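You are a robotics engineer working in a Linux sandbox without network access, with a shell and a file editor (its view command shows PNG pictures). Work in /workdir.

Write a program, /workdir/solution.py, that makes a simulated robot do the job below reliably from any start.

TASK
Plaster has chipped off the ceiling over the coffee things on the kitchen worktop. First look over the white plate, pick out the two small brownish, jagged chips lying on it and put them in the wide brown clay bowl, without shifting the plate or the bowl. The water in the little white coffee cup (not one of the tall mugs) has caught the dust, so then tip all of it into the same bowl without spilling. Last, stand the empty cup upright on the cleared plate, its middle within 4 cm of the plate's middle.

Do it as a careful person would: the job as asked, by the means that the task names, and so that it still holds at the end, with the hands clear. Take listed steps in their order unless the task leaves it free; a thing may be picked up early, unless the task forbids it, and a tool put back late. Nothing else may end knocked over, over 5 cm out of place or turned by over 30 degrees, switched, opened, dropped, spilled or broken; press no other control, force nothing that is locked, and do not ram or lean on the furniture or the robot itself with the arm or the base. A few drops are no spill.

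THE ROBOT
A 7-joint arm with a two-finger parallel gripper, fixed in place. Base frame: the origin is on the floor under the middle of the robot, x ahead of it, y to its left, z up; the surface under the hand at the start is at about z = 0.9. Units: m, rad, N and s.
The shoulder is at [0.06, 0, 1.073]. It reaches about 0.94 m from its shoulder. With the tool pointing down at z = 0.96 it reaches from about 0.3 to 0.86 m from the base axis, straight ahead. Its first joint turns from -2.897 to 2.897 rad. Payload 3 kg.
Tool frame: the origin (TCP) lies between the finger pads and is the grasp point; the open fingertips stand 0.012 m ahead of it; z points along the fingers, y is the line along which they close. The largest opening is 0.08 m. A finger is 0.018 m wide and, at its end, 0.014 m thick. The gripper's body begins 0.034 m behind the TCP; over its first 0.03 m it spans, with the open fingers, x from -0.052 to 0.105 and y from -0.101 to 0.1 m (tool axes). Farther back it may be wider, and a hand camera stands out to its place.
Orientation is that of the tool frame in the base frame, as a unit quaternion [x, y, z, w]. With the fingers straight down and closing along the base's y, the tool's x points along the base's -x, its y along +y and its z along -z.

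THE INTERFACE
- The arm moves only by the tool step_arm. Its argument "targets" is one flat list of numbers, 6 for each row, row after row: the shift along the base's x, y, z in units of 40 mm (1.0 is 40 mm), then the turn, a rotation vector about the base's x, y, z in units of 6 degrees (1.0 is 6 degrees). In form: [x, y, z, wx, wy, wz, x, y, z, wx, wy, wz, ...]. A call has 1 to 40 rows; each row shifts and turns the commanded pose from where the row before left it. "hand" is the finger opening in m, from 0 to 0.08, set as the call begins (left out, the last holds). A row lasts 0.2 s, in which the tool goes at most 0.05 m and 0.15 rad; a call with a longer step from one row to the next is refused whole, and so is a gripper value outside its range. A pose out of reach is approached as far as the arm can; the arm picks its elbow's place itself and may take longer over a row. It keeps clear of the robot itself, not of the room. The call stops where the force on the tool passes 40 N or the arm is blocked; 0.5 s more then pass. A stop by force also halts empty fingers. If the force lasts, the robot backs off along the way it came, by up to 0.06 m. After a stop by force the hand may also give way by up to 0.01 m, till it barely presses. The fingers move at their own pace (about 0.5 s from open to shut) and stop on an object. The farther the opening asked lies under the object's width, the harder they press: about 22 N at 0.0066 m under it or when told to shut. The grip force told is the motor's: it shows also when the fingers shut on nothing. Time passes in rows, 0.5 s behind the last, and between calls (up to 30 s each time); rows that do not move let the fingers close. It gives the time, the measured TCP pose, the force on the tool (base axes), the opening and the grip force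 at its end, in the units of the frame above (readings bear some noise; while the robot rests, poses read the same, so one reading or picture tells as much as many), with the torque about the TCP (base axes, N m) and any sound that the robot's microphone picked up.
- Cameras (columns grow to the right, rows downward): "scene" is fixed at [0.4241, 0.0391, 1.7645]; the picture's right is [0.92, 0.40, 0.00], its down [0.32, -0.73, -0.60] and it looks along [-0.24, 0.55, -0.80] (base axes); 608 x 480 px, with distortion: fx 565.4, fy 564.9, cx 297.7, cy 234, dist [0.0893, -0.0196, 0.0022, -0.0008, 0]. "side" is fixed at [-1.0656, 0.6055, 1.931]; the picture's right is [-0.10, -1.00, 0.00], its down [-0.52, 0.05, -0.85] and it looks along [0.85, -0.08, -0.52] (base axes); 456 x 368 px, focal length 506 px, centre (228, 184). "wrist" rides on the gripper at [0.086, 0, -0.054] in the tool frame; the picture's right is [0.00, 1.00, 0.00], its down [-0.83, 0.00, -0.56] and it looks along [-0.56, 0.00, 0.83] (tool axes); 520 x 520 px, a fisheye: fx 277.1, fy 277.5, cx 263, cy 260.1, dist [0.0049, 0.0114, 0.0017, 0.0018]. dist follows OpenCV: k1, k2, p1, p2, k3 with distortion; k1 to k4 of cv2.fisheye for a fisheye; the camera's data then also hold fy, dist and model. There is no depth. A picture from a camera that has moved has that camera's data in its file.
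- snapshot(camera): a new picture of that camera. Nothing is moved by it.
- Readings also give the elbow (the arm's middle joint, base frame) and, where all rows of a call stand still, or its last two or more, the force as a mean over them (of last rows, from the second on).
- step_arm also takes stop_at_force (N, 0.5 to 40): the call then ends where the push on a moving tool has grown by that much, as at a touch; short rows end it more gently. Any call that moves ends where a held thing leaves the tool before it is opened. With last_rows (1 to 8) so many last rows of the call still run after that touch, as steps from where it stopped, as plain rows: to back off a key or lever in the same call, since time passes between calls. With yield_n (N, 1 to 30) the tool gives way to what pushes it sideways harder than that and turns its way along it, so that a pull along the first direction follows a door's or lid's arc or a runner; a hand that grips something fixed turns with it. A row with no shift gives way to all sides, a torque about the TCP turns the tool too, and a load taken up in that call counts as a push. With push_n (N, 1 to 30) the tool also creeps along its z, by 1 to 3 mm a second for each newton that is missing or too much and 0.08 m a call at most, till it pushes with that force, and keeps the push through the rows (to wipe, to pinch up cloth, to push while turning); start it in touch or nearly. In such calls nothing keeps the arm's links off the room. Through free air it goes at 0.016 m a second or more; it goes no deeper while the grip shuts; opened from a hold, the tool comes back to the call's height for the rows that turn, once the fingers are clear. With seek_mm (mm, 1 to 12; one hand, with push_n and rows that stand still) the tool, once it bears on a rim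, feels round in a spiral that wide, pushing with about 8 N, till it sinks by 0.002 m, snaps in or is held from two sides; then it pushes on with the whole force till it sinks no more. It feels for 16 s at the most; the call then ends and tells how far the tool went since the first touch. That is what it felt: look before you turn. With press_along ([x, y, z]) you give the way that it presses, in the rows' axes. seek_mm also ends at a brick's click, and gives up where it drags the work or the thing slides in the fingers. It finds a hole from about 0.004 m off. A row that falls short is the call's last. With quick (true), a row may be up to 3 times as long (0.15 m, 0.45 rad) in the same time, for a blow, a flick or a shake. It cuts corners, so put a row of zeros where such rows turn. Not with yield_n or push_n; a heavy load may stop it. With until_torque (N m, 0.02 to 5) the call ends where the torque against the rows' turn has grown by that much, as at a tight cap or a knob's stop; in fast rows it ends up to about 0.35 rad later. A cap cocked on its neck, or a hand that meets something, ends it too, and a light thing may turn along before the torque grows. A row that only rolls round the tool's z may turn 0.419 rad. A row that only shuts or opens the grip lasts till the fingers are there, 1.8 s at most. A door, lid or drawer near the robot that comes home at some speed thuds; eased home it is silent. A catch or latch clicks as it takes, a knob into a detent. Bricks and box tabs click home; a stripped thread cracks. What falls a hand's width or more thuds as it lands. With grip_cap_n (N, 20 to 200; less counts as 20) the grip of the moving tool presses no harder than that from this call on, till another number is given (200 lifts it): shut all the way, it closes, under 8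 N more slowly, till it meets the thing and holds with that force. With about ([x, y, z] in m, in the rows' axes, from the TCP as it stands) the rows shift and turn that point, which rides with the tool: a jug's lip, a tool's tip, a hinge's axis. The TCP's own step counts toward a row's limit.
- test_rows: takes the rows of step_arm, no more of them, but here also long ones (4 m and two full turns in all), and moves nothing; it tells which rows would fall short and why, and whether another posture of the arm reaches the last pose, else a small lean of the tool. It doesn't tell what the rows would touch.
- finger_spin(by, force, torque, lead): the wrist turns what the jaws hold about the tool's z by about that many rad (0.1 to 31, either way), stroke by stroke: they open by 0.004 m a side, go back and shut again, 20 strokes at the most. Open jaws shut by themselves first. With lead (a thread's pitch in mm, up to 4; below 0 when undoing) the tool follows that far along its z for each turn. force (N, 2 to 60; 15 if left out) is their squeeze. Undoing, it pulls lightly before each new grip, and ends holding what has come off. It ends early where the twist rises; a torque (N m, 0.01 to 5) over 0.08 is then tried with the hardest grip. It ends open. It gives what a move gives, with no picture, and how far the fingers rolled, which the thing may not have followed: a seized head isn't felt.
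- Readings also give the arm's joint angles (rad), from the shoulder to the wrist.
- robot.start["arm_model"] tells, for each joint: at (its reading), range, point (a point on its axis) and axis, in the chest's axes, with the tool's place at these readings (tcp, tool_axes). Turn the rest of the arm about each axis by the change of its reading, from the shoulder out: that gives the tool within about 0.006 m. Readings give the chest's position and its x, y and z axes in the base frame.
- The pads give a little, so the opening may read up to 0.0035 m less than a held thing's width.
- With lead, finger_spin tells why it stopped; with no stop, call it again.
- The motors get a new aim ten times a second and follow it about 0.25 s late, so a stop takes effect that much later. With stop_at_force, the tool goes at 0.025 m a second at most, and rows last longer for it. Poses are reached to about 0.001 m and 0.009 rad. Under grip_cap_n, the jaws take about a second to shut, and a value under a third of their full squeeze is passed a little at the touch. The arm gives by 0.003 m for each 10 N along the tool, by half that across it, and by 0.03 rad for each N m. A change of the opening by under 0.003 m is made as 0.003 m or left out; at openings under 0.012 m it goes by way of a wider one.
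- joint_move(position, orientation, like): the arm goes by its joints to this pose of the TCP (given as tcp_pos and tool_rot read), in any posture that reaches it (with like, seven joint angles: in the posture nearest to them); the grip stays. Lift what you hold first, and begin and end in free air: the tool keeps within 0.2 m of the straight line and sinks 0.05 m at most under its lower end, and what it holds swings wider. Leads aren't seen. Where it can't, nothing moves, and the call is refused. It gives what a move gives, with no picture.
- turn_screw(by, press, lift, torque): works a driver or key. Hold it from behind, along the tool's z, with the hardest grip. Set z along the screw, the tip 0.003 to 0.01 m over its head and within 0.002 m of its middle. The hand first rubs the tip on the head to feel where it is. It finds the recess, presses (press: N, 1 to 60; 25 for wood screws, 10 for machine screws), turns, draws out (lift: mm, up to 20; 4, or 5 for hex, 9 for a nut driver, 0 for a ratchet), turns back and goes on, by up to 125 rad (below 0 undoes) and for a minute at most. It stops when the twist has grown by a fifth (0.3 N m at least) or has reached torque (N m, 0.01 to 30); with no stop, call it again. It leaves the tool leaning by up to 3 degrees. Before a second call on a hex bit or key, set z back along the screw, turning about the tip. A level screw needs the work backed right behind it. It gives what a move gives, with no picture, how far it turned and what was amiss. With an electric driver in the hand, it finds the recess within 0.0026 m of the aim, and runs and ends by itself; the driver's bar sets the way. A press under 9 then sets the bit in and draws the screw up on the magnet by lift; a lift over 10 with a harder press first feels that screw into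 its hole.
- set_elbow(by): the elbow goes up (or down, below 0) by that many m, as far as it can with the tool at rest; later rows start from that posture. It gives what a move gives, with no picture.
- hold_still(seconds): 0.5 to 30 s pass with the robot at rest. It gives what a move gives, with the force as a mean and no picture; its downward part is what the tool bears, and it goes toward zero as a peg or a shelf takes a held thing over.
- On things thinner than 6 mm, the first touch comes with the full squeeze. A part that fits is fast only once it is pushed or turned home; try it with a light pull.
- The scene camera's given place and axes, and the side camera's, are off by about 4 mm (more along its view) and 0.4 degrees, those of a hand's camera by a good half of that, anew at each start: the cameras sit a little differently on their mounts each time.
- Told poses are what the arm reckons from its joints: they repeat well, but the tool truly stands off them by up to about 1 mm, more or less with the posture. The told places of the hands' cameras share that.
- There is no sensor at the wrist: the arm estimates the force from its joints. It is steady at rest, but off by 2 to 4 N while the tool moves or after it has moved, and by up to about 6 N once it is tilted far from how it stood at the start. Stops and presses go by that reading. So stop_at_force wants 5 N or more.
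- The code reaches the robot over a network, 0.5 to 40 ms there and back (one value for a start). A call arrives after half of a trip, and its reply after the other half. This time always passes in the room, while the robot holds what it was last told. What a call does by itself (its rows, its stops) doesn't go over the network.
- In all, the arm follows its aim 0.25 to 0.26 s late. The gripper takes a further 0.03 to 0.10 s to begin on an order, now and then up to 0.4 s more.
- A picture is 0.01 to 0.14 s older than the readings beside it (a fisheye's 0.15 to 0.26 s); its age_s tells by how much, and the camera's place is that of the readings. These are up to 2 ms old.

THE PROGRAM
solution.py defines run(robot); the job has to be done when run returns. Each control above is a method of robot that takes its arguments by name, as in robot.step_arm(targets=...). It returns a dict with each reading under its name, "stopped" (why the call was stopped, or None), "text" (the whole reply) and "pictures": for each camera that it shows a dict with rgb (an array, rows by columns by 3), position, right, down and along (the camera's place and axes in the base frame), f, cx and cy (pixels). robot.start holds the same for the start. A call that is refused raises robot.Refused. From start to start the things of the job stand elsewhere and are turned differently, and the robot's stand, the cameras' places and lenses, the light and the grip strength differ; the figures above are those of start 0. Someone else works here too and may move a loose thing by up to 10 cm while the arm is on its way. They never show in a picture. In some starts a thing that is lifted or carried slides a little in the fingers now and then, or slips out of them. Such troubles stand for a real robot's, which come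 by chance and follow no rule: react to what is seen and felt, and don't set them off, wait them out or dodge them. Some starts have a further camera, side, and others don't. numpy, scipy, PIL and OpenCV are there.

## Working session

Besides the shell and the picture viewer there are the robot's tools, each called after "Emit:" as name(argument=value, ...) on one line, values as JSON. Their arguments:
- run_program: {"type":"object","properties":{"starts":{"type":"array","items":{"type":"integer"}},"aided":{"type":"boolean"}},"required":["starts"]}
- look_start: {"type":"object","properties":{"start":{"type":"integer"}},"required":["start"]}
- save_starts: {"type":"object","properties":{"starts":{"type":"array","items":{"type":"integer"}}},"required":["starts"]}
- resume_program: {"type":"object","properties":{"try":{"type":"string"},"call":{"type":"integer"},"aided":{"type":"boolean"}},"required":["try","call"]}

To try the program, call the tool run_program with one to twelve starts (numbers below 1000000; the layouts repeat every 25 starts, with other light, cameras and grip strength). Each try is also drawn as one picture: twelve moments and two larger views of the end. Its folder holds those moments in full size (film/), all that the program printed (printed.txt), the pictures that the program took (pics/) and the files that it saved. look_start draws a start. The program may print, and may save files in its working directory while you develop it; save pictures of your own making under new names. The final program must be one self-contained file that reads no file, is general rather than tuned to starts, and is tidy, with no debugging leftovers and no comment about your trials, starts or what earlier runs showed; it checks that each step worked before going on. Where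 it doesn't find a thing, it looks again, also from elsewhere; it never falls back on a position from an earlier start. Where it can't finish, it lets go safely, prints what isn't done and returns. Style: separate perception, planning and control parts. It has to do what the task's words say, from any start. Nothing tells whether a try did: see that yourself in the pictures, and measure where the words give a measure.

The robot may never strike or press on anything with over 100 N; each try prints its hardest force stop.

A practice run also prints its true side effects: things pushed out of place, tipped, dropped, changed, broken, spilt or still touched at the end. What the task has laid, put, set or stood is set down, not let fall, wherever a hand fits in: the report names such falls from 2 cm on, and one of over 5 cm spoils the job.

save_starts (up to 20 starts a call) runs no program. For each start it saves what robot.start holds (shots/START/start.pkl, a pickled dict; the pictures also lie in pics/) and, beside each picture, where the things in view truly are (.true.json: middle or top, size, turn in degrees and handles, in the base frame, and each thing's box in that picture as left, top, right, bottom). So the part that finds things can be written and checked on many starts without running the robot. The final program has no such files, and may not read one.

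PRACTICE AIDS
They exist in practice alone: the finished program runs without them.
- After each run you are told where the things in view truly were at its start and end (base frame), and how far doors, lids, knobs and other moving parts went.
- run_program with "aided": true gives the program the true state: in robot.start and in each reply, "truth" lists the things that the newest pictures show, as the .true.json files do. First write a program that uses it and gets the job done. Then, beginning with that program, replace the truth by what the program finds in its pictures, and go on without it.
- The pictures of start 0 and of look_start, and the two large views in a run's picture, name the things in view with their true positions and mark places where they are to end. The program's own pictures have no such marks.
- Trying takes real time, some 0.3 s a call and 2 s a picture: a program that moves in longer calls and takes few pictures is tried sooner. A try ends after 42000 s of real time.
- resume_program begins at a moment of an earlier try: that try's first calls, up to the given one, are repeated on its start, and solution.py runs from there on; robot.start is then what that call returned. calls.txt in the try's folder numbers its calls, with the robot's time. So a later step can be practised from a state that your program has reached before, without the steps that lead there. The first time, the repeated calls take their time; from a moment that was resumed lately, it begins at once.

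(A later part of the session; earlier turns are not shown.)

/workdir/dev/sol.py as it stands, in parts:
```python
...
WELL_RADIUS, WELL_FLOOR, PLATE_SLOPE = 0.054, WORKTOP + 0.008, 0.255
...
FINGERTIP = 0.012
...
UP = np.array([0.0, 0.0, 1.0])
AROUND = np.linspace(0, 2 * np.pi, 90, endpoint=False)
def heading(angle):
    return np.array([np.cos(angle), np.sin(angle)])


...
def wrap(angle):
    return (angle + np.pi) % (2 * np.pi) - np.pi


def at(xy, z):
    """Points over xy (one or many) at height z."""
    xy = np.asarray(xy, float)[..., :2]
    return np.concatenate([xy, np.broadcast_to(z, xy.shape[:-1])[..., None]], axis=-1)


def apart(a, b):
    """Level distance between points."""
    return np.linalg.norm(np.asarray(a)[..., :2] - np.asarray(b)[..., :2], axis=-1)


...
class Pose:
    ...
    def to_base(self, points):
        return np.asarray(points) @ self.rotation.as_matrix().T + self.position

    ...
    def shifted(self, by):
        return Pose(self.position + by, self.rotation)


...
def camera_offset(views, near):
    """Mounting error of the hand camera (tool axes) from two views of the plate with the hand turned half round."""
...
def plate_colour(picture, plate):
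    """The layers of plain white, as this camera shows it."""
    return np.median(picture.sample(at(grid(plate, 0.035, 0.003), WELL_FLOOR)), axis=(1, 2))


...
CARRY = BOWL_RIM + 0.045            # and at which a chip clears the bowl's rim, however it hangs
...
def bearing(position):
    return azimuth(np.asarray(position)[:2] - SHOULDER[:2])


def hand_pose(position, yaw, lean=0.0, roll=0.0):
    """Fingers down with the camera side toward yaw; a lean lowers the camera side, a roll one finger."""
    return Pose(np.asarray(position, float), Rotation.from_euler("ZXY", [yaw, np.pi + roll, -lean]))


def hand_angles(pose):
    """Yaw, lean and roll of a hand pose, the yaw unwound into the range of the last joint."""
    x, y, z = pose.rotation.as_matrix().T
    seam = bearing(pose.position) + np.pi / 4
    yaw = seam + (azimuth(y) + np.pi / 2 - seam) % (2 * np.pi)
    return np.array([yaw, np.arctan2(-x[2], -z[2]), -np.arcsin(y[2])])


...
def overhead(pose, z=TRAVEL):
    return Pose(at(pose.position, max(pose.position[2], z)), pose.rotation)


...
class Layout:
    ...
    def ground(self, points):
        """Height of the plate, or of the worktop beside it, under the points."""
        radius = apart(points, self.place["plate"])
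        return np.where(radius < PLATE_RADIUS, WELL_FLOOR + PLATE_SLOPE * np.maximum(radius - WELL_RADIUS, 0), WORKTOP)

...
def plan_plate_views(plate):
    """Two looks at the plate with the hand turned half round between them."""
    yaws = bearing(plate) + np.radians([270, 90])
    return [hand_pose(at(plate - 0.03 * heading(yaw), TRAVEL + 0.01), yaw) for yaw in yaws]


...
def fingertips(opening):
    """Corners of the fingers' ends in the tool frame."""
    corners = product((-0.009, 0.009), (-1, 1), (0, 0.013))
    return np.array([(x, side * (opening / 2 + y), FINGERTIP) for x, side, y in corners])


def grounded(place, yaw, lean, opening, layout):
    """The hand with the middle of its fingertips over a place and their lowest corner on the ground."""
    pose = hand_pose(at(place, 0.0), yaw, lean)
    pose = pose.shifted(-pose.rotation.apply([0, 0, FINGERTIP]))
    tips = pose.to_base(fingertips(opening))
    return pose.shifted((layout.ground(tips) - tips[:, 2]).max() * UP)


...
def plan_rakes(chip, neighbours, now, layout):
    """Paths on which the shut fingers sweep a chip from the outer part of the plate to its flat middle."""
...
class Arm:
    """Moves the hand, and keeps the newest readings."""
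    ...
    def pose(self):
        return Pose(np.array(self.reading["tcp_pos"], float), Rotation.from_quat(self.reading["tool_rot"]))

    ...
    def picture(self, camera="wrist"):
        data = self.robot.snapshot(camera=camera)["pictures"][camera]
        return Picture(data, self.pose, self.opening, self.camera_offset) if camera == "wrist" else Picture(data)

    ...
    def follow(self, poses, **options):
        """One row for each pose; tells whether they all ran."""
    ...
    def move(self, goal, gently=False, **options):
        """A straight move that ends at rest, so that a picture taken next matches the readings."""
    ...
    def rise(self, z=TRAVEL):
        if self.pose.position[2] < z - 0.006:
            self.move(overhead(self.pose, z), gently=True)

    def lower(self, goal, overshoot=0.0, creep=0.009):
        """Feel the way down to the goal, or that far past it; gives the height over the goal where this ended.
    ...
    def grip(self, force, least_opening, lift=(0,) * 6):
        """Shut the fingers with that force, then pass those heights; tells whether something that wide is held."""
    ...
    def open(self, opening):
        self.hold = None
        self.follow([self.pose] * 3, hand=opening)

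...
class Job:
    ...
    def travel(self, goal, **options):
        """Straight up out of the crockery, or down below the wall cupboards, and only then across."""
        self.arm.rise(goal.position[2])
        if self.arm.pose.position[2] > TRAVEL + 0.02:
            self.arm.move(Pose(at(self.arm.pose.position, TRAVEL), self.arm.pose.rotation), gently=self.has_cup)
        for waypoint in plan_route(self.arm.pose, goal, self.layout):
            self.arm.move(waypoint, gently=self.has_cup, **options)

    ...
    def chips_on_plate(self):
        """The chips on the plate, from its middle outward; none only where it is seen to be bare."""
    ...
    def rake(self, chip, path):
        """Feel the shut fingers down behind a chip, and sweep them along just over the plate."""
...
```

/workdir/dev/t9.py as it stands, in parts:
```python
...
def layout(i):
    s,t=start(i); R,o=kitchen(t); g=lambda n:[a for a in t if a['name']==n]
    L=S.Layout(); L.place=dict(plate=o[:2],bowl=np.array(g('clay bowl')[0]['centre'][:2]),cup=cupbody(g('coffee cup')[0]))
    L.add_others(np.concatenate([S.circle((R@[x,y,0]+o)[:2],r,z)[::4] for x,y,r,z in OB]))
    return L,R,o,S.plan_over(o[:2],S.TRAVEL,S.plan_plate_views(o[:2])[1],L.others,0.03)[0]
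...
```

```bash
cd /workdir; cat > dev/p24.py <<'EOF'

import os
def run(robot):
    arm = Arm(robot); rng = np.random.default_rng(int.from_bytes(os.urandom(4), 'little'))
    roll = np.radians(ROLL); d = rng.uniform(-0.0005, 0.0005, 2)
    grasp = hand_pose(at(arm.pose.position[:2] + d, 0.0), hand_angles(arm.pose)[0], 0.0, roll)
    grasp = grasp.shifted(-grasp.rotation.apply([0, 0, FINGERTIP]))
    grasp = grasp.shifted((WELL_FLOOR - grasp.to_base(fingertips(arm.opening))[:, 2].min()) * UP)
    arm.move(grasp.shifted(0.025 * UP))
    h = arm.lower(grasp, overshoot=0.004); out = [ROLL, f'w0 {arm.opening*1e3:.1f} t{h*1e3:.1f}']
    base = arm.pose; t0 = arm.reading['time']
    def note():
        s = arm.reading['stopped'] or ''
        out.append('|%.2fs u%.1f w%.1f g%.0f%s%s' % (arm.reading['time'] - t0, (arm.pose.position[2] - base.position[2]) * 1e3, arm.opening * 1e3, arm.reading['gripper_force'], '!' if s else '', ' CRASH' if arm.heard_crash else ''))
    arm.follow([base.shifted(z * UP) for z in (0, 0.006, 0.013, 0.02, 0.02)], hand=0.0, grip_cap_n=20); note()
    arm.follow([base.shifted(0.02 * UP)] * 8); note()
    arm.follow([base.shifted(0.02 * UP)] * 25); note()
    print(*out)
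EOF
(cat dev/sol.py dev/p24.py; echo "ROLL = 6") > solution.py; sed -n 40,50p runs/070_start703/calls.txt
```

```text
40 70.7 s snapshot
41 73.5 s step_arm
42 73.5 s snapshot
43 74.7 s step_arm
44 76.3 s step_arm
45 76.3 s snapshot
46 80.7 s step_arm
47 83.5 s step_arm
48 85.4 s step_arm
49 88.2 s step_arm
50 88.2 s snapshot
```

Emit:
resume_program(try="070_start703", call=45, aided=true)

```text
start 703: the program ran to its end; ended at 90 s after 5 calls; force stops 1, the hardest at 40 N; side effects: none; picture: runs/081_start703/film.png
truly, at the start (base frame, m): plaster flake middle [0.229, 0.511, 0.91], turned 0.0 degrees; clay bowl middle [0.541, 0.539, 0.931], turned -7.0 degrees; plaster flake middle [0.29, 0.55, 0.91], turned 1.0 degrees; coffee cup middle [0.073, 0.694, 0.926], turned -49.0 degrees; side plate middle [0.26, 0.53, 0.908], turned 0.0 degrees; cleaning cloth middle [-0.09, 0.579, 0.905], its own corners [[-0.134, 0.525, 0.903], [-0.129, 0.523, 0.905], [-0.127, 0.524, 0.906], [-0.132, 0.527, 0.909]], 27% lying open
truly, at the end (base frame, m): plaster flake middle [0.534, 0.543, 0.908], turned -7.0 degrees; clay bowl middle [0.541, 0.539, 0.931], turned -7.0 degrees; plaster flake middle [0.299, 0.549, 0.91], turned 26.0 degrees; coffee cup middle [0.073, 0.694, 0.926], turned -49.0 degrees; side plate middle [0.26, 0.532, 0.908], turned -1.0 degrees; mug middle [0.396, 0.808, 0.947], turned 10.0 degrees; programme dial middle [0.091, 0.412, 0.763], turned to 0.0 degrees (shut 0.0, open 300.0); mug middle [0.225, 0.881, 0.947], turned 80.0 degrees; cream pot middle [0.075, 0.815, 0.933], turned 0.0 degrees; storage crock middle [0.505, 0.83, 0.985], turned 0.0 degrees; mug middle [0.325, 0.899, 0.947], turned -20.0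 degrees; crock lid middle [0.505, 0.83, 1.086], turned 0.0 degrees; spin speed dial middle [-0.01, 0.412, 0.755], turned to 60.0 degrees (shut 0.0, open 120.0); cleaning cloth middle [-0.09, 0.579, 0.905], its own corners [[-0.134, 0.525, 0.903], [-0.129, 0.523, 0.905], [-0.127, 0.524, 0.906], [-0.132, 0.527, 0.909]], 27% lying open; mug middle [0.119, 0.903, 0.947], turned 170.0 degrees; cinnamon jar middle [0.06, 0.935, 0.944], turned 0.0 degrees
truly, parts that move: programme dial turns from 0 (shut) to 300 (open) degrees: 0 at the start, 0 to 0 on the way, 0 at the end; spin speed dial turns from 0 (shut) to 120 (open) degrees: 60 at the start, 60 to 60 on the way, 60 at the end; half load button slides from 0 (shut) to 4 (open) mm: -0 at the start, -0 to -0 on the way, -0 at the end
6 w0 25.6 t0.5 |1.50s u2.6 w0.0 g30! |3.60s u18.9 w0.0 g30 |9.20s u19.9 w0.0 g29
```

```bash
cd /workdir; (cat dev/sol.py dev/p24.py; echo "ROLL = -6") > solution.py
```

```text
(no output)
```

Emit:
resume_program(try="070_start703", call=45, aided=true)

```text
start 703: the program ran to its end; ended at 92 s after 5 calls; force stops 0; side effects: flake broken; bit~0/0 is still touched; bit~0/7 is still touched; picture: runs/082_start703/film.png
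truly, at the start (base frame, m): plaster flake middle [0.229, 0.511, 0.91], turned 0.0 degrees; clay bowl middle [0.541, 0.539, 0.931], turned -7.0 degrees; plaster flake middle [0.29, 0.55, 0.91], turned 1.0 degrees; coffee cup middle [0.073, 0.694, 0.926], turned -49.0 degrees; side plate middle [0.26, 0.53, 0.908], turned 0.0 degrees; cleaning cloth middle [-0.09, 0.579, 0.905], its own corners [[-0.134, 0.525, 0.903], [-0.129, 0.523, 0.905], [-0.127, 0.524, 0.906], [-0.132, 0.527, 0.909]], 27% lying open
truly, at the end (base frame, m): plaster flake middle [0.534, 0.543, 0.908], turned -7.0 degrees; clay bowl middle [0.541, 0.539, 0.931], turned -7.0 degrees; plaster flake middle [13.949, 8.003, -59.999], turned 12.0 degrees; coffee cup middle [0.073, 0.694, 0.926], turned -49.0 degrees; side plate middle [0.26, 0.531, 0.908], turned -1.0 degrees; mug middle [0.396, 0.808, 0.947], turned 10.0 degrees; programme dial middle [0.091, 0.412, 0.763], turned to 0.0 degrees (shut 0.0, open 300.0); mug middle [0.225, 0.881, 0.947], turned 80.0 degrees; cream pot middle [0.075, 0.815, 0.933], turned 0.0 degrees; storage crock middle [0.505, 0.83, 0.985], turned 0.0 degrees; mug middle [0.325, 0.899, 0.947], turned -20.0 degrees; crock lid middle [0.505, 0.83, 1.086], turned 0.0 degrees; spin speed dial middle [-0.01, 0.412, 0.755], turned to 60.0 degrees (shut 0.0, open 120.0); cleaning cloth middle [-0.09, 0.579, 0.905], its own corners [[-0.134, 0.525, 0.903], [-0.129, 0.523, 0.905], [-0.127, 0.524, 0.906], [-0.132, 0.527, 0.909]], 27% lying open; mug middle [0.119, 0.903, 0.947], turned 170.0 degrees
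truly, parts that move: programme dial turns from 0 (shut) to 300 (open) degrees: 0 at the start, 0 to 0 on the way, 0 at the end; spin speed dial turns from 0 (shut) to 120 (open) degrees: 60 at the start, 60 to 60 on the way, 60 at the end; half load button slides from 0 (shut) to 4 (open) mm: -0 at the start, -0 to -0 on the way, -0 at the end
-6 w0 25.6 t0.4 |2.50s u20.1 w4.4 g22 CRASH |4.70s u20.0 w4.4 g22 CRASH |10.20s u20.1 w4.4 g22 CRASH
```

```bash
cd /workdir; for d in runs/025_*; do echo $d; cat $d/printed.txt | head -30; done; sed -n '/^def run/,$p' runs/025_*/solution.py | tail -40
```

```text
runs/025_start0
runs/025_start13
runs/025_start412
            arm.move(hand_pose(at(back, 0.94), np.pi)); arm.move(hand_pose(at(back, 0.926), np.pi))
        arm.open(0.024)

def why(arm):
    s = arm.reading['stopped'] or ''
    return 'F' if 'passed' in s else 'L' if 'left' in s else ''

def run(robot):
    arm = Arm(robot); truth = robot.start['truth']
    plate = np.array([t for t in truth if t['name'] == 'side plate'][0]['centre'][:2])
    L = Layout(); L.place['plate'] = plate
    arm.move(plan_survey(plate)[-1]); arm.move(hand_pose(at(plate, 0.99), bearing(plate) + np.pi))
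    k0 = int(round(arm.robot.start['pictures']['scene']['f'] * 10)) % 12
    PHI = [30, 60, 90, 120, 150, 45, 135, 15, 165, 75, 105, 0]; n = k0
    for trial in range(26):
        tr = robot.snapshot(camera='wrist')['truth']
        chip = [t for t in tr if t['name'] == 'plaster flake' and t['size'][1] < 0.017 and t['centre'][2] > 0.5]
        if not chip:
            note(trial, 'gone', [t for t in tr if 'flake' in t['name']]); return
        chip = chip[0]; c = np.array(chip['centre'][:2])
        phi = PHI[n % 12] if chip['tilt'] < 90 else 0; n += chip['tilt'] < 90
        a = np.radians(phi); yaw = np.radians(chip['yaw']) + a
        base = bearing(plate) + np.radians(200); yaw = base + wrap(2 * (yaw - base)) / 2
        hull = c + np.column_stack([0.0155 * np.cos(AROUND), 0.008 * np.sin(AROUND)]) @ Rotation.from_euler('z', np.radians(chip['yaw'])).as_matrix()[:2, :2].T
        across = heading(yaw - np.pi / 2); opening = np.ptp(hull @ across) + 0.010
        tips = np.array([(x, side * (opening / 2 + y), FINGERTIP) for x, side, y in product((-0.009, 0.009), (-1, 1), (0.0, 0.012))])
        slope = np.linalg.lstsq(tips, L.ground(hand_pose(at(c, 0.0), yaw).to_base(tips)), rcond=None)[0][:2]
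        pose = hand_pose(at(c, 0.0), yaw, -slope[0], -slope[1]); pose = pose.shifted(-pose.rotation.apply([0, 0, FINGERTIP]))
        pose = pose.shifted(UP * (L.ground(pose.to_base(tips)) - pose.to_base(tips)[:, 2]).max())
        arm.move(pose.shifted(0.014 * UP), hand=opening)
        h = arm.lower(pose, overshoot=0.004); out = ''
        if h < 0.0025:
            arm.follow([arm.pose] * 6, hand=0.0, grip_cap_n=20); r = arm.reading
            out = f"w{arm.opening*1000:.1f} g{r['gripper_force']} Fz{r['contact_force'][2]} {(r['stopped'] or '')[16:30]}"
            arm.follow([arm.pose.shifted(0.004 * k * UP) for k in (1, 2, 3)]); out += f" up w{arm.opening*1000:.1f}"
            if arm.opening > 0.002:
                back = hand_pose(at(plate + [0.02, 0.012], 0.934), bearing(plate) + np.radians(200) + a - np.pi * (phi > 90))
                arm.move(back); arm.follow([back.shifted(-UP * d) for d in (0.004, 0.008, 0.011, 0.012 if arm.opening > 0.012 else 0.011)])
        note(trial, 'tilt', chip['tilt'], 'phi', phi, 'r%.0f' % (1000 * apart(c, plate)), 'h%.1f' % (h * 1000), out)
        arm.open(min(0.08, opening + 0.004)); arm.move(hand_pose(at(plate, 0.97), hand_angles(arm.pose)[0]))
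```

```bash
cd /workdir; for d in runs/025_*; do echo $d; ls $d; cat $d/log.txt 2>/dev/null | cut -c1-110 | head -28; done
```

```text
runs/025_start0
calls.txt
film.png
log.txt
note.txt
printed.txt
solution.py
  rows 18 [0.1859, 0.4435, 1.2198] err [ 0.4  0.1 -0.2] F [-1.6, -1.1, 0.7] w 0.0799 0.1 q [1.576, -0.581, -0.
  rows 11 [0.2097, 0.5295, 0.9899] err [-0.3 -0.5 -0.1] F [0.7, -1.1, 1.1] w 0.0799 0.0 q [1.564, 0.103, -0.27
  rows 6 [0.2396, 0.5497, 0.9358] err [-0.1 -0.  -0.1] F [0.5, -1.3, 0.6] w 0.041 0.0 q [1.567, 0.264, -0.314,
  rows 14 [0.2398, 0.5494, 0.9237] err [ 0.1 -0.3  5.8] F [-0.6, -1.5, 1.5] w 0.041 0.1 q [1.555, 0.283, -0.30
  rows 6 [0.2398, 0.5501, 0.9254] err [0.  0.7 1.7] F [-0.8, -1.6, 5.3] w 0.0 13.2 q [1.555, 0.279, -0.304, 2.
  rows 3 [0.2396, 0.5495, 0.9352] err [-0.2 -0.6 -2.2] F [-0.1, -1.7, -1.8] w 0.0 13.0 q [1.555, 0.262, -0.304
  rows 3 [0.2396, 0.5496, 0.9352] err [0.  0.1 0. ] F [-0.1, -1.7, -1.8] w 0.0449 0.0 q [1.555, 0.262, -0.304,
  rows 4 [0.21, 0.5302, 0.9697] err [ 0.   0.2 -0.3] F [1.5, -0.8, -0.5] w 0.0449 0.1 q [1.581, 0.14, -0.291, 
  rows 4 [0.2443, 0.5479, 0.9362] err [-0.2  0.3  0.1] F [0.7, -0.8, 0.5] w 0.0379 0.0 q [1.532, 0.255, -0.284
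  rows 15 [0.245, 0.5471, 0.9239] err [ 0.5 -0.5  5.8] F [0.3, -1.1, 1.9] w 0.0378 0.0 q [1.524, 0.276, -0.278
  rows 6 [0.2452, 0.5482, 0.9277] err [0.2 1.1 3.8] F [0.9, -1.1, 6.7] w 0.0049 21.7 q [1.525, 0.271, -0.279, 
  rows 3 [0.2447, 0.547, 0.9326] err [-0.5 -1.2 -7.1] F [0.9, -0.1, -1.2] w 0.0 17.7 q [1.524, 0.258, -0.278, 
  rows 3 [0.2448, 0.5471, 0.9324] err [ 0.1  0.1 -0.2] F [0.3, 0.0, -0.7] w 0.042 0.0 q [1.524, 0.26, -0.278, 
  rows 4 [0.2101, 0.5301, 0.9705] err [0.1 0.1 0.5] F [0.5, -1.4, -0.1] w 0.042 0.1 q [1.548, 0.136, -0.257, 2
  rows 7 [0.2537, 0.5502, 0.9363] err [-0.4 -0.4 -0.2] F [1.1, -1.1, -0.5] w 0.0309 0.0 q [1.538, 0.264, -0.3,
  rows 14 [0.2542, 0.5509, 0.924] err [0.1 0.3 5.5] F [0.2, -1.1, 1.2] w 0.0309 0.0 q [1.532, 0.288, -0.295, 2
  rows 6 [0.2541, 0.5509, 0.9245] err [-0.1  0.   0.5] F [0.4, -0.7, 2.6] w 0.0 17.1 q [1.532, 0.286, -0.295, 
  rows 3 [0.2543, 0.5506, 0.936] err [ 0.2 -0.3 -0.5] F [0.5, -0.9, -1.9] w 0.0 17.3 q [1.532, 0.264, -0.295, 
  rows 3 [0.2543, 0.5507, 0.936] err [0.  0.1 0. ] F [0.5, -1.0, -1.9] w 0.035 0.1 q [1.532, 0.264, -0.295, 2.
  rows 4 [0.2102, 0.5301, 0.9699] err [ 0.2  0.1 -0.1] F [0.3, -0.5, -0.9] w 0.035 0.1 q [1.553, 0.136, -0.26,
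  rows 20 [0.2675, 0.5537, 0.9379] err [ 0.   0.6 -0.2] F [-1.3, -2.6, 1.3] w 0.035 0.0 q [1.388, 0.257, -0.16
  rows 14 [0.2675, 0.5531, 0.9243] err [0.  0.  4.2] F [-0.1, -1.0, 1.6] w 0.035 0.0 q [1.379, 0.278, -0.155, 
  rows 6 [0.2675, 0.553, 0.9253] err [ 0.  -0.1  1. ] F [0.2, -0.9, 4.7] w 0.0 17.6 q [1.379, 0.276, -0.155, 2
  rows 3 [0.2673, 0.5524, 0.9357] err [-0.2 -0.6 -1.6] F [-0.2, -1.7, -1.1] w 0.0 17.4 q [1.377, 0.255, -0.154
  rows 3 [0.2673, 0.5524, 0.9358] err [0.  0.  0.1] F [-0.1, -1.7, -1.0] w 0.0391 0.0 q [1.377, 0.255, -0.154,
  rows 5 [0.2102, 0.5301, 0.9708] err [0.2 0.1 0.8] F [1.1, -1.0, -0.3] w 0.0391 0.1 q [1.379, 0.133, -0.086, 
  rows 21 [0.2677, 0.5534, 0.9386] err [-0.5 -0.3  0.2] F [0.9, -1.5, 0.1] w 0.035 0.1 q [1.534, 0.276, -0.307
  rows 15 [0.2683, 0.5538, 0.9246] err [0.1 0.1 4.2] F [-0.3, -0.7, 2.3] w 0.035 0.0 q [1.527, 0.302, -0.3, 2.
runs/025_start13
calls.txt
film.png
log.txt
note.txt
printed.txt
solution.py
  rows 18 [0.1832, 0.3943, 1.2206] err [0.  0.2 0.6] F [3.2, 1.8, -1.7] w 0.0799 0.1 q [1.347, -0.723, -0.065,
  rows 11 [0.2099, 0.4796, 0.9898] err [-0.1 -0.4 -0.2] F [0.3, 0.0, -0.5] w 0.0799 0.0 q [1.353, -0.031, -0.0
  rows 24 [0.2398, 0.5002, 0.9343] err [-0.1  0.3 -0.2] F [0.8, 0.0, -1.0] w 0.0255 0.1 q [1.218, 0.141, 0.009
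  rows 14 [0.2395, 0.5001, 0.9208] err [-0.4  0.2  4.3] F [-1.8, 0.1, 1.2] w 0.0255 0.1 q [1.292, 0.166, -0.06
  rows 6 [0.2399, 0.4999, 0.9238] err [ 0.4 -0.2  3. ] F [0.0, -0.7, 5.2] w 0.0104 17.4 q [1.292, 0.161, -0.06
  rows 3 [0.2396, 0.4996, 0.9325] err [-0.3 -0.3 -3.3] F [0.8, 1.3, -0.9] w 0.0048 18.2 q [1.29, 0.143, -0.063
  rows 20 [0.23, 0.4923, 0.934] err [0.  0.3 0. ] F [1.0, 0.4, -0.9] w 0.0048 18.7 q [1.349, 0.117, -0.11, 2.3
  rows 4 [0.2301, 0.4917, 0.9243] err [ 0.1 -0.3  1.3] F [-0.4, 0.7, 1.6] w 0.0048 18.7 q [1.342, 0.136, -0.10
  rows 3 [0.2301, 0.4914, 0.9234] err [ 0.  -0.3 -0.9] F [0.5, 1.5, -0.9] w 0.03 0.2 q [1.342, 0.138, -0.106, 
  rows 4 [0.2102, 0.4803, 0.9698] err [ 0.2  0.3 -0.2] F [2.3, -0.4, -1.6] w 0.03 0.0 q [1.354, 0.005, -0.086,
  rows 15 [0.2338, 0.4911, 0.9336] err [-0.2  0.1 -0.4] F [0.8, -1.6, -1.5] w 0.03 0.0 q [1.265, 0.119, -0.035
  rows 14 [0.2337, 0.4906, 0.9201] err [-0.3 -0.4  4.1] F [1.1, 0.0, -0.8] w 0.03 0.1 q [1.368, 0.145, -0.138,
  rows 6 [0.2343, 0.4908, 0.9219] err [0.6 0.2 1.8] F [1.0, 0.1, 4.6] w 0.0118 18.3 q [1.368, 0.141, -0.138, 2
  rows 3 [0.234, 0.491, 0.9314] err [-0.3  0.2 -2.5] F [0.4, -0.8, -1.6] w 0.0044 17.4 q [1.365, 0.122, -0.136
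  rows 9 [0.2295, 0.4915, 0.9345] err [-0.5 -0.5  0.5] F [-0.4, -0.8, -0.3] w 0.0044 18.1 q [1.388, 0.117, -0.
  rows 4 [0.2303, 0.4928, 0.9264] err [0.3 0.8 3.4] F [-0.6, -2.3, 5.4] w 0.0044 18.2 q [1.382, 0.136, -0.145,
  rows 3 [0.2303, 0.4927, 0.9264] err [ 0.  -0.1  0. ] F [0.1, -0.1, -1.5] w 0.0344 0.0 q [1.382, 0.136, -0.14
  rows 4 [0.2099, 0.4795, 0.9669] err [-0.1 -0.5 -3.1] F [-0.9, -0.2, -0.7] w 0.0344 0.0 q [1.391, 0.01, -0.12
  rows 20 [0.2347, 0.4965, 0.9339] err [ 0.7  0.5 -0.1] F [1.5, 1.5, -1.5] w 0.0374 0.0 q [1.375, 0.133, -0.14
  rows 14 [0.2337, 0.4962, 0.9202] err [-0.3  0.2  4.2] F [0.5, 0.2, 0.2] w 0.0374 0.1 q [1.372, 0.159, -0.136
  rows 6 [0.2336, 0.4963, 0.9203] err [-0.1  0.1  0.1] F [0.1, 0.7, -0.3] w 0.0107 19.5 q [1.372, 0.159, -0.13
  rows 3 [0.2333, 0.4959, 0.9321] err [-0.3 -0.4 -0.2] F [0.6, 0.2, -1.2] w 0.0107 19.4 q [1.37, 0.134, -0.136
  rows 26 [0.2306, 0.4926, 0.9338] err [ 0.6  0.6 -0.2] F [1.0, -0.4, -1.0] w 0.0107 19.5 q [1.175, 0.119, 0.0
  rows 4 [0.2297, 0.4919, 0.9228] err [-0.3 -0.1 -0.2] F [1.2, -0.2, -1.6] w 0.0107 19.4 q [1.173, 0.138, 0.06
  rows 3 [0.2297, 0.4919, 0.9228] err [0. 0. 0.] F [1.1, -0.2, -1.6] w 0.0418 0.1 q [1.173, 0.138, 0.066, 2.31
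  rows 4 [0.2102, 0.4796, 0.9697] err [ 0.2 -0.4 -0.3] F [-0.5, -0.3, -1.4] w 0.0418 0.1 q [1.178, 0.005, 0.08
  rows 6 [0.2187, 0.4975, 0.935] err [-0.3  0.5  1. ] F [-0.2, -0.3, -1.9] w 0.0263 0.0 q [1.176, 0.119, 0.086
  rows 15 [0.2196, 0.4965, 0.9201] err [ 0.6 -0.5  4.1] F [1.2, 1.5, -0.9] w 0.0263 0.1 q [1.173, 0.147, 0.087
runs/025_start412
calls.txt
film.png
log.txt
note.txt
printed.txt
solution.py
  rows 18 [0.1852, 0.4432, 1.2195] err [-0.3 -0.2 -0.5] F [0.4, 0.1, -0.2] w 0.0801 0.0 q [1.276, -0.564, 0.01
  rows 11 [0.2109, 0.5303, 0.99] err [0.9 0.3 0. ] F [0.0, 0.8, -0.2] w 0.0801 0.0 q [1.23, 0.105, 0.065, 2.15
  rows 6 [0.2392, 0.5496, 0.9362] err [-0.5 -0.1  0.3] F [0.0, 1.7, -1.0] w 0.0409 0.1 q [1.239, 0.25, 0.021, 
  rows 15 [0.2396, 0.5499, 0.9236] err [-0.1  0.2  5.7] F [0.4, -0.4, 0.2] w 0.0409 0.0 q [1.234, 0.269, 0.024
  rows 6 [0.2394, 0.5498, 0.9258] err [-0.2 -0.1  2.2] F [-0.8, -0.9, 5.1] w 0.0 12.9 q [1.234, 0.265, 0.024, 
  rows 3 [0.2394, 0.5496, 0.9346] err [ 0.  -0.2 -3.2] F [-0.2, 0.8, -0.6] w 0.0 12.6 q [1.232, 0.25, 0.028, 2
  rows 3 [0.2394, 0.5496, 0.9346] err [0. 0. 0.] F [-0.3, 0.8, -0.6] w 0.0447 0.0 q [1.232, 0.25, 0.028, 2.129
  rows 4 [0.2102, 0.5299, 0.9708] err [ 0.2 -0.1  0.8] F [-0.3, -0.3, -1.7] w 0.0447 0.1 q [1.241, 0.133, 0.05
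  rows 4 [0.2438, 0.5476, 0.9358] err [ 0.2 -0.1 -0.1] F [0.3, 0.0, -1.1] w 0.0376 0.0 q [1.223, 0.248, 0.028,
  rows 14 [0.2436, 0.5482, 0.9233] err [0.  0.5 5.4] F [-1.5, -0.8, -0.2] w 0.0376 0.0 q [1.225, 0.267, 0.028,
  rows 6 [0.2441, 0.5488, 0.9268] err [0.5 0.6 3.5] F [-0.5, -1.0, 5.0] w 0.0062 20.6 q [1.227, 0.262, 0.026, 
  rows 3 [0.2432, 0.5478, 0.9319] err [-0.9 -1.  -6.9] F [1.0, 0.5, 0.1] w 0.0 16.8 q [1.223, 0.25, 0.03, 2.14
  rows 3 [0.2432, 0.5478, 0.9316] err [ 0.   0.  -0.3] F [1.0, 0.8, 0.0] w 0.0418 0.1 q [1.223, 0.25, 0.03, 2.
  rows 4 [0.2096, 0.5299, 0.9704] err [-0.4 -0.1  0.4] F [0.9, 0.9, -1.3] w 0.0418 0.0 q [1.234, 0.133, 0.063,
  rows 4 [0.2526, 0.5504, 0.9361] err [ 0.4 -0.2 -0.3] F [-0.9, -0.9, 0.4] w 0.0308 0.2 q [1.21, 0.251, 0.035,
  rows 14 [0.2524, 0.5504, 0.9242] err [ 0.2 -0.2  5.8] F [-2.6, -1.9, 0.7] w 0.0308 0.0 q [1.208, 0.276, 0.03
  rows 6 [0.2525, 0.5504, 0.9254] err [0.1 0.  1.2] F [-0.9, -0.3, 4.0] w 0.0 16.5 q [1.208, 0.272, 0.037, 2.1
  rows 3 [0.2523, 0.5505, 0.9358] err [-0.2  0.1 -1.6] F [0.8, -1.2, -1.0] w 0.0 17.3 q [1.204, 0.255, 0.04, 2
  rows 3 [0.2523, 0.5504, 0.9358] err [ 0.  -0.1  0. ] F [0.6, -1.1, -1.0] w 0.035 0.1 q [1.204, 0.255, 0.04, 
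  rows 4 [0.2097, 0.5303, 0.9704] err [-0.3  0.3  0.4] F [0.5, 1.0, 0.8] w 0.035 0.0 q [1.21, 0.131, 0.087, 2.
  rows 20 [0.258, 0.5509, 0.9366] err [ 0.  -0.4 -0. ] F [-1.5, -1.0, -0.8] w 0.035 0.0 q [1.023, 0.257, 0.216
  rows 14 [0.2581, 0.5521, 0.923] err [0.1 0.8 4.4] F [-0.1, -0.4, 1.2] w 0.035 0.1 q [1.068, 0.283, 0.169, 2.
  rows 6 [0.2575, 0.552, 0.9251] err [-0.6 -0.1  2.1] F [-0.5, -0.2, 4.3] w 0.0 16.5 q [1.065, 0.278, 0.175, 2
  rows 3 [0.2573, 0.5512, 0.9346] err [-0.2 -0.8 -2.5] F [1.0, 0.1, -1.4] w 0.0 16.4 q [1.059, 0.258, 0.18, 2.
  rows 3 [0.2573, 0.5512, 0.9347] err [0.  0.  0.1] F [1.0, 0.0, -1.4] w 0.0389 0.2 q [1.059, 0.258, 0.18, 2.1
  rows 5 [0.2101, 0.53, 0.9705] err [0.1 0.  0.5] F [-0.6, 2.3, -0.8] w 0.0389 0.1 q [1.056, 0.136, 0.243, 2.1
```

```bash
cd /workdir; for d in runs/025_*; do echo $d; cat $d/note.txt | cut -c1-90; done
```

```text
runs/025_start0
0 tilt 15 phi 90 r36 h1.8 w0.0 g13.2 Fz5.3  up w0.0
1 tilt 15 phi 120 r39 h1.8 w4.9 g21.7 Fz6.7  up w0.0
2 tilt 15 phi 150 r50 h1.5 w0.0 g17.1 Fz2.6  up w0.0
3 tilt 15 phi 45 r64 h0.2 w0.0 g17.6 Fz4.7  up w0.0
4 tilt 15 phi 135 r65 h0.2 w0.0 g17.8 Fz1.3  up w0.0
5 tilt 19 phi 15 r71 h-0.0 w0.0 g17.2 Fz2.1  up w0.0
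6 tilt 18 phi 165 r71 h0.1 w0.0 g17.2 Fz1.0  up w0.0
7 tilt 18 phi 75 r71 h-1.7 w0.0 g17.5 Fz3.7  up w0.0
8 tilt 16 phi 105 r71 h-0.8 w0.0 g16.8 Fz3.0  up w0.0
9 tilt 18 phi 0 r73 h1.1 w0.0 g16.1 Fz0.8  up w0.0
10 tilt 18 phi 30 r73 h0.4 w0.0 g16.7 Fz1.9  up w0.0
11 tilt 18 phi 60 r73 h-0.9 w0.0 g16.9 Fz1.1  up w0.0
12 tilt 18 phi 90 r73 h-2.3 w0.0 g16.3 Fz3.8  up w0.0
13 tilt 16 phi 120 r73 h-0.6 w0.0 g15.7 Fz1.5  up w0.0
14 tilt 16 phi 150 r73 h-2.4 w0.0 g16.6 Fz1.5  up w0.0
15 tilt 17 phi 45 r76 h-0.0 w0.0 g17.3 Fz1.5  up w0.0
16 tilt 17 phi 135 r76 h-1.7 w0.0 g16.7 Fz2.8  up w0.0
17 tilt 17 phi 15 r76 h0.0 w0.0 g17.3 Fz1.2  up w0.0
18 tilt 16 phi 165 r76 h-0.6 w0.0 g17.1 Fz2.3  up w0.0
19 tilt 16 phi 75 r76 h-1.8 w0.0 g16.8 Fz2.1  up w0.0
20 tilt 16 phi 105 r76 h-1.0 w0.0 g17.7 Fz2.0  up w0.0
21 tilt 16 phi 0 r76 h1.6 w0.0 g16.6 Fz1.6  up w0.0
22 tilt 16 phi 30 r76 h-0.4 w0.0 g17.3 Fz1.2  up w0.0
23 tilt 16 phi 60 r76 h-2.2 w0.0 g17.2 Fz3.0  up w0.0
24 tilt 15 phi 90 r74 h-3.4 w0.0 g17.5 Fz6.9  up w0.0
25 tilt 15 phi 120 r77 h5.8 
runs/025_start13
0 tilt 15 phi 0 r36 h0.3 w10.4 g17.4 Fz5.2  up w4.8
1 tilt 15 phi 30 r26 h0.1 w11.8 g18.3 Fz4.6  up w4.4
2 tilt 15 phi 60 r29 h0.2 w10.7 g19.5 Fz-0.3  up w10.7
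3 tilt 176 phi 0 r19 h0.1 w13.3 g16.8 Fz-0.9  up w13.3
4 tilt 176 phi 0 r25 h0.3 w13.3 g16.9 Fz0.4  up w13.3
5 tilt 176 phi 0 r24 h-0.1 w13.3 g16.8 Fz-1.3  up w13.3
6 tilt 176 phi 0 r23 h0.0 w13.3 g17.2 Fz0.2  up w13.3
7 tilt 176 phi 0 r26 h0.0 w13.3 g16.7 Fz-0.1  up w13.3
8 tilt 176 phi 0 r25 h0.1 w13.3 g17.2 Fz-0.3  up w13.3
9 tilt 176 phi 0 r23 h0.0 w13.3 g17.9 Fz-0.9  up w13.3
10 tilt 176 phi 0 r24 h0.2 w13.3 g17.0 Fz0.5  up w13.3
11 tilt 176 phi 0 r24 h0.1 w13.3 g17.4 Fz-1.6  up w13.3
12 tilt 176 phi 0 r25 h0.1 w13.3 g19.4 Fz-0.1  up w13.3
13 tilt 176 phi 0 r23 h0.2 w13.3 g16.7 Fz-0.9  up w13.3
14 tilt 176 phi 0 r23 h0.1 w13.3 g15.8 Fz-1.1  up w13.3
15 tilt 176 phi 0 r26 h0.1 w13.3 g17.2 Fz-0.5  up w13.3
16 tilt 176 phi 0 r24 h0.0 w13.3 g17.6 Fz-1.0  up w13.3
17 tilt 176 phi 0 r25 h0.0 w13.3 g16.9 Fz-1.3  up w13.3
18 tilt 176 phi 0 r23 h0.3 w13.3 g19.7 Fz-1.7  up w13.3
19 tilt 176 phi 0 r24 h0.3 w13.3 g16.5 Fz-0.3  up w13.3
20 tilt 176 phi 0 r22 h0.3 w13.3 g16.5 Fz-0.9  up w13.3
21 tilt 176 phi 0 r22 h0.2 w4.8 g21.6 Fz-1.2 : the held thi up w5.2
22 tilt 15 phi 90 r32 h0.1 w30.0 g17.3 Fz0.4  up w30.0
23 tilt 15 phi 120 r22 h0.1 w4.1 g18.3 Fz-1.3 : the held thi up w4.1
24 tilt 15 phi 150 r33 h-0.0 w9.2 g18.4 Fz8.6  up w4.4
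25 tilt 15 phi 45 r25 h0.2 w0.0 g0.0 Fz-0.2  up w0.0
runs/025_start412
0 tilt 15 phi 90 r36 h1.7 w0.0 g12.9 Fz5.1  up w0.0
1 tilt 15 phi 120 r38 h1.4 w6.2 g20.6 Fz5.0  up w0.0
2 tilt 15 phi 150 r48 h1.8 w0.0 g16.5 Fz4.0  up w0.0
3 tilt 15 phi 45 r54 h0.4 w0.0 g16.5 Fz4.3  up w0.0
4 gone [{'name': 'plaster flake', 'centre': [0.182, 0.511, 0.91], 'size': [0.031, 0.018, 0
```

```bash
cd /workdir
cat > dev/p25.py <<'EOF'

def setup(robot):
    job = Job(robot); arm = job.arm
    truth = robot.snapshot(camera='scene')['truth']
    for name, key in (('side plate', 'plate'), ('clay bowl', 'bowl')):
        job.layout.place[key] = np.array([t for t in truth if t['name'] == name][0]['centre'][:2])
    arm.rise(); pair = []
    for pose in plan_plate_views(job.layout.place['plate']):
        arm.move(pose, hand=0.08); pair.append(arm.picture())
    arm.camera_offset = camera_offset(pair, job.layout.place['plate'])
    job.plain = plate_colour(pair[1], job.layout.place['plate'])
    return job, arm

def true_chip(robot, near):
    chips = [t for t in robot.snapshot(camera='wrist')['truth'] if t['name'] == 'plaster flake']
    return min(chips, key=lambda t: apart(t['centre'], near))

def series(robot, turns):
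    job, arm = setup(robot); rng = np.random.default_rng(SEED)
    turns = list(turns); rakes = 0
    while turns and rakes < 6:
        chips = job.chips_on_plate(); plate = job.layout.place['plate']
        if not chips: print('gone'); return
        chip = chips[0]; tr = true_chip(robot, chip.centre)
        spans = np.ptp(chip.outline @ heading(AROUND[:45]), axis=0); axis = AROUND[spans.argmax()]
        across = axis + np.radians(turns[0]); base = bearing(plate) + np.radians(220)
        yaw = base + wrap(2 * (across + np.pi / 2 - base)) / 2
        spread = (chip.outline - chip.centre) @ heading(across)
        centre = chip.centre + heading(across) * (spread.max() + spread.min()) / 2
        opening = 0.042
        grasp = grounded(centre, yaw, 0.0, opening, job.layout)
        if np.ptp(job.layout.ground(grasp.to_base(fingertips(opening)))) > 0.0006:
            paths = plan_rakes(chip, [], arm.pose, job.layout); rakes += 1
            print('rake', np.round((chip.centre - plate) * 1e3), len(paths))
            if not paths: return
            job.rake(chip, paths[0]); continue
        turn = turns.pop(0)
        d = (centre - np.array(tr['centre'][:2])) * 1e3; ty = np.radians(tr['yaw'])
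        out = [f'y{turn} tilt{tr["tilt"]:.0f} off{np.degrees(wrap(2 * (across - ty)) / 2):.0f} d({d @ heading(ty):.1f},{d @ heading(ty + np.pi / 2):.1f}) L{spans.max()*1e3:.0f}']
        job.travel(overhead(grasp), hand=opening); arm.move(grasp.shifted(0.02 * UP))
        h = arm.lower(grasp, overshoot=0.004); out += [f't{h*1e3:.1f}']
        ok = arm.grip(20, 0.001, lift=(0, 0.006, 0.013, 0.02, 0.02)); out += ['w%.1f%s' % (arm.opening * 1e3, '!' if arm.reading['stopped'] else '')]
        if ok:
            try:
                arm.rise(CARRY)
                yaw2 = bearing(plate) + np.radians(rng.uniform(130, 310))
                back = hand_pose(at(plate + rng.uniform(-0.012, 0.012, 2), grasp.position[2] + h), yaw2)
                arm.move(overhead(back, CARRY)); arm.follow([arm.pose] * 15); out += ['> w%.1f' % (arm.opening * 1e3)]
                arm.move(back.shifted(0.02 * UP)); arm.lower(back, creep=0.012); arm.open(0.045)
            except Slipped:
                out += ['slipped']
        print(*out, 'CRASH' if arm.heard_crash else '')
        if arm.heard_crash: return

def run(robot):
    series(robot, TURNS)
EOF
(cat dev/sol.py dev/p25.py; echo "SEED, TURNS = 1, (0, 0, 0, 10, -10, 0, 20, -20, 10, -10, 0, 0)") > solution.py; grep -n "snapshot" runs/070_start700/calls.txt | tr '\n' ';' | cut -c1-900; ls runs/070_start700/pics/*.png | tr '\n' ' ' | sed 's/runs.070_start700.pics.//g'
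```

```text
2:2 2.7 s snapshot;4:4 4.4 s snapshot;6:6 5.9 s snapshot;8:8 7.5 s snapshot;10:10 9.1 s snapshot;12:12 10.4 s snapshot;13:13 10.5 s snapshot;14:14 10.6 s snapshot;15:15 10.7 s snapshot;16:16 10.8 s snapshot;18:18 23.0 s snapshot;20:20 31.3 s snapshot;25:25 40.1 s snapshot;27:27 43.0 s snapshot;30:30 46.1 s snapshot;35:35 57.2 s snapshot;40:40 68.2 s snapshot;42:42 71.0 s snapshot;45:45 73.9 s snapshot;50:50 84.8 s snapshot;55:55 95.8 s snapshot;57:57 98.6 s snapshot;59:59 100.8 s snapshot;63:63 111.9 s snapshot;69:69 134.5 s snapshot;102:102 168.9 s snapshot;105:105 172.0 s snapshot;110:110 185.1 s snapshot;
000_scene.png 000_side.png 000_wrist.png 002_scene.png 004_wrist.png 006_wrist.png 008_wrist.png 011_wrist.png 013_wrist.png 014_scene.png 015_scene.png 016_side.png 017_scene.png 020_wrist.png 023_wrist.png 029_wrist.png 032_wrist.png 035_wrist.png 042_wrist.png 048_wrist.png 051_wrist.png 054_wrist.png 061_wrist.png 067_wrist.png 070_wrist.png 072_wrist.png 078_wrist.png 087_wrist.png 123_wrist.png 126_wrist.png 132_wrist.png 
```

Emit:
resume_program(try="070_start700", call=42, aided=true)

```text
start 700: the program ran to its end; ended at 348 s after 152 calls; force stops 0; side effects: none; picture: runs/083_start700/film.png
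truly, at the start (base frame, m): plaster flake middle [0.179, 0.511, 0.91], turned 0.0 degrees; clay bowl middle [0.481, 0.532, 0.931], turned 97.0 degrees; plaster flake middle [0.24, 0.55, 0.91], turned 1.0 degrees; coffee cup middle [0.254, 0.681, 0.926], turned 84.0 degrees; side plate middle [0.21, 0.53, 0.908], turned 0.0 degrees
truly, at the end (base frame, m): plaster flake middle [0.475, 0.536, 0.908], turned -5.0 degrees; clay bowl middle [0.481, 0.532, 0.931], turned 97.0 degrees; plaster flake middle [0.191, 0.547, 0.911], turned 163.0 degrees; coffee cup middle [0.254, 0.681, 0.926], turned 84.0 degrees; side plate middle [0.208, 0.531, 0.908], turned 1.0 degrees; mug middle [0.346, 0.808, 0.947], turned 10.0 degrees; cream pot middle [0.025, 0.815, 0.933], turned 0.0 degrees; mug middle [0.175, 0.881, 0.947], turned 80.0 degrees; cleaning cloth middle [-0.14, 0.579, 0.905], its own corners [[-0.184, 0.525, 0.903], [-0.179, 0.523, 0.905], [-0.177, 0.524, 0.906], [-0.182, 0.527, 0.909]], 27% lying open; mug middle [0.275, 0.899, 0.947], turned -20.0 degrees; mug middle [0.069, 0.903, 0.947], turned 170.0 degrees; crock lid middle [0.455, 0.83, 1.086], turned 0.0 degrees; storage crock middle [0.455, 0.83, 0.985], turned 0.0 degrees; cinnamon jar middle [0.01, 0.935, 0.944], turned 0.0 degrees
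truly, parts that move: oven timer dial turns from 0 (shut) to 270 (open) degrees: -0 at the start, -0 to -0 on the way, -0 at the end
rake [34. 19.] 10
y0 tilt15 off0 d(3.8,-0.5) L18 t0.6 w29.1 > w29.1 
y0 tilt15 off1 d(4.0,0.7) L19 t0.7 w29.1 > w29.1 
y0 tilt15 off-2 d(4.4,0.1) L19 t1.0 w4.0! > w4.3 
y10 tilt15 off2 d(4.3,0.7) L19 t0.5 w0.0 
rake [-12.  35.] 6
y-10 tilt15 off-9 d(3.5,-0.2) L19 t0.8 w29.5 > w29.5 
y0 tilt15 off5 d(4.4,0.7) L18 t0.9 w0.0 
rake [-39. -17.] 10
y20 tilt15 off25 d(4.4,-0.8) L18 t0.5 w0.6 
rake [-16.  24.] 5
y-20 tilt176 off-13 d(3.9,0.1) L19 t0.7 w0.0 
rake [-27.  24.] 6
rake [-19.  16.] 0
```

```bash
cd /workdir; grep -c "is_bare\|heard_crash" dev/sol.py
python - <<'EOF'
s=open('/workdir/dev/p25.py').read()
s=s.replace("axis = AROUND[spans.argmax()]","axis = np.radians(tr['yaw'])")
s=s.replace("        opening = 0.042\n","        centre = np.array(tr['centre'][:2]); opening = 0.038\n")
s=s.replace("rakes < 6","rakes < 12")
s=s.replace("""            if not paths: return
""","""            if not paths: paths = None
""").replace("            job.rake(chip, paths[0]); continue\n","            if paths: job.rake(chip, paths[0]); continue\n")
open('/workdir/dev/p26.py','w').write(s)
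EOF
(cat dev/sol.py dev/p26.py; echo "SEED, TURNS = 2, (0, 0, 0, -8, -8, 8, 8, -15, -15, 0, 0, -4)") > solution.py
```

```text
6
```

Emit:
resume_program(try="070_start700", call=42, aided=true)

```text
start 700: the program ran to its end; ended at 418 s after 182 calls; force stops 0; side effects: none; picture: runs/084_start700/film.png
truly, at the start (base frame, m): plaster flake middle [0.179, 0.511, 0.91], turned 0.0 degrees; clay bowl middle [0.481, 0.532, 0.931], turned 97.0 degrees; plaster flake middle [0.24, 0.55, 0.91], turned 1.0 degrees; coffee cup middle [0.254, 0.681, 0.926], turned 84.0 degrees; side plate middle [0.21, 0.53, 0.908], turned 0.0 degrees
truly, at the end (base frame, m): plaster flake middle [0.475, 0.536, 0.908], turned -5.0 degrees; clay bowl middle [0.481, 0.532, 0.931], turned 97.0 degrees; plaster flake middle [0.197, 0.523, 0.91], turned -116.0 degrees; coffee cup middle [0.254, 0.681, 0.926], turned 84.0 degrees; side plate middle [0.206, 0.532, 0.908], turned 1.0 degrees; mug middle [0.346, 0.808, 0.947], turned 10.0 degrees; cream pot middle [0.025, 0.815, 0.933], turned 0.0 degrees; cleaning cloth middle [-0.14, 0.579, 0.905], its own corners [[-0.184, 0.525, 0.903], [-0.179, 0.523, 0.905], [-0.177, 0.524, 0.906], [-0.182, 0.527, 0.909]], 27% lying open; mug middle [0.175, 0.881, 0.947], turned 80.0 degrees; oven timer dial middle [0.456, 0.28, 0.785], turned to -0.0 degrees (shut 0.0, open 270.0); mug middle [0.275, 0.899, 0.947], turned -20.0 degrees; mug middle [0.069, 0.903, 0.947], turned 170.0 degrees; storage crock middle [0.455, 0.83, 0.985], turned 0.0 degrees; crock lid middle [0.455, 0.83, 1.086], turned 0.0 degrees
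truly, parts that move: oven timer dial turns from 0 (shut) to 270 (open) degrees: -0 at the start, -0 to -0 on the way, -0 at the end
rake [34. 19.] 10
y0 tilt15 off0 d(0.0,0.0) L18 t0.7 w29.8 > w29.8 
y0 tilt15 off0 d(0.0,0.0) L19 t0.9 w29.8 > w29.5 
y0 tilt15 off0 d(0.0,0.0) L18 t0.7 w29.5 > w29.5 
y-8 tilt15 off-8 d(0.0,0.0) L18 t0.9 w30.1 > w30.1 
y-8 tilt15 off-8 d(0.0,0.0) L18 t1.0 w30.1 > w30.1 
y8 tilt15 off8 d(0.0,0.0) L19 t0.7 w0.0 
y8 tilt15 off8 d(0.0,0.0) L20 t1.0 w0.3 
rake [13. 30.] 9
y-15 tilt15 off-15 d(0.0,0.0) L20 t1.0 w30.1 > w30.1 
y-15 tilt15 off-15 d(0.0,0.0) L19 t0.5 w30.1 > w30.1 
y0 tilt15 off0 d(0.0,0.0) L19 t0.7 w29.8 > w29.8 
y0 tilt15 off0 d(0.0,0.0) L19 t1.0 w29.8 > w29.8 
y-4 tilt15 off-4 d(0.0,0.0) L18 t0.9 w29.8 > w29.8
```

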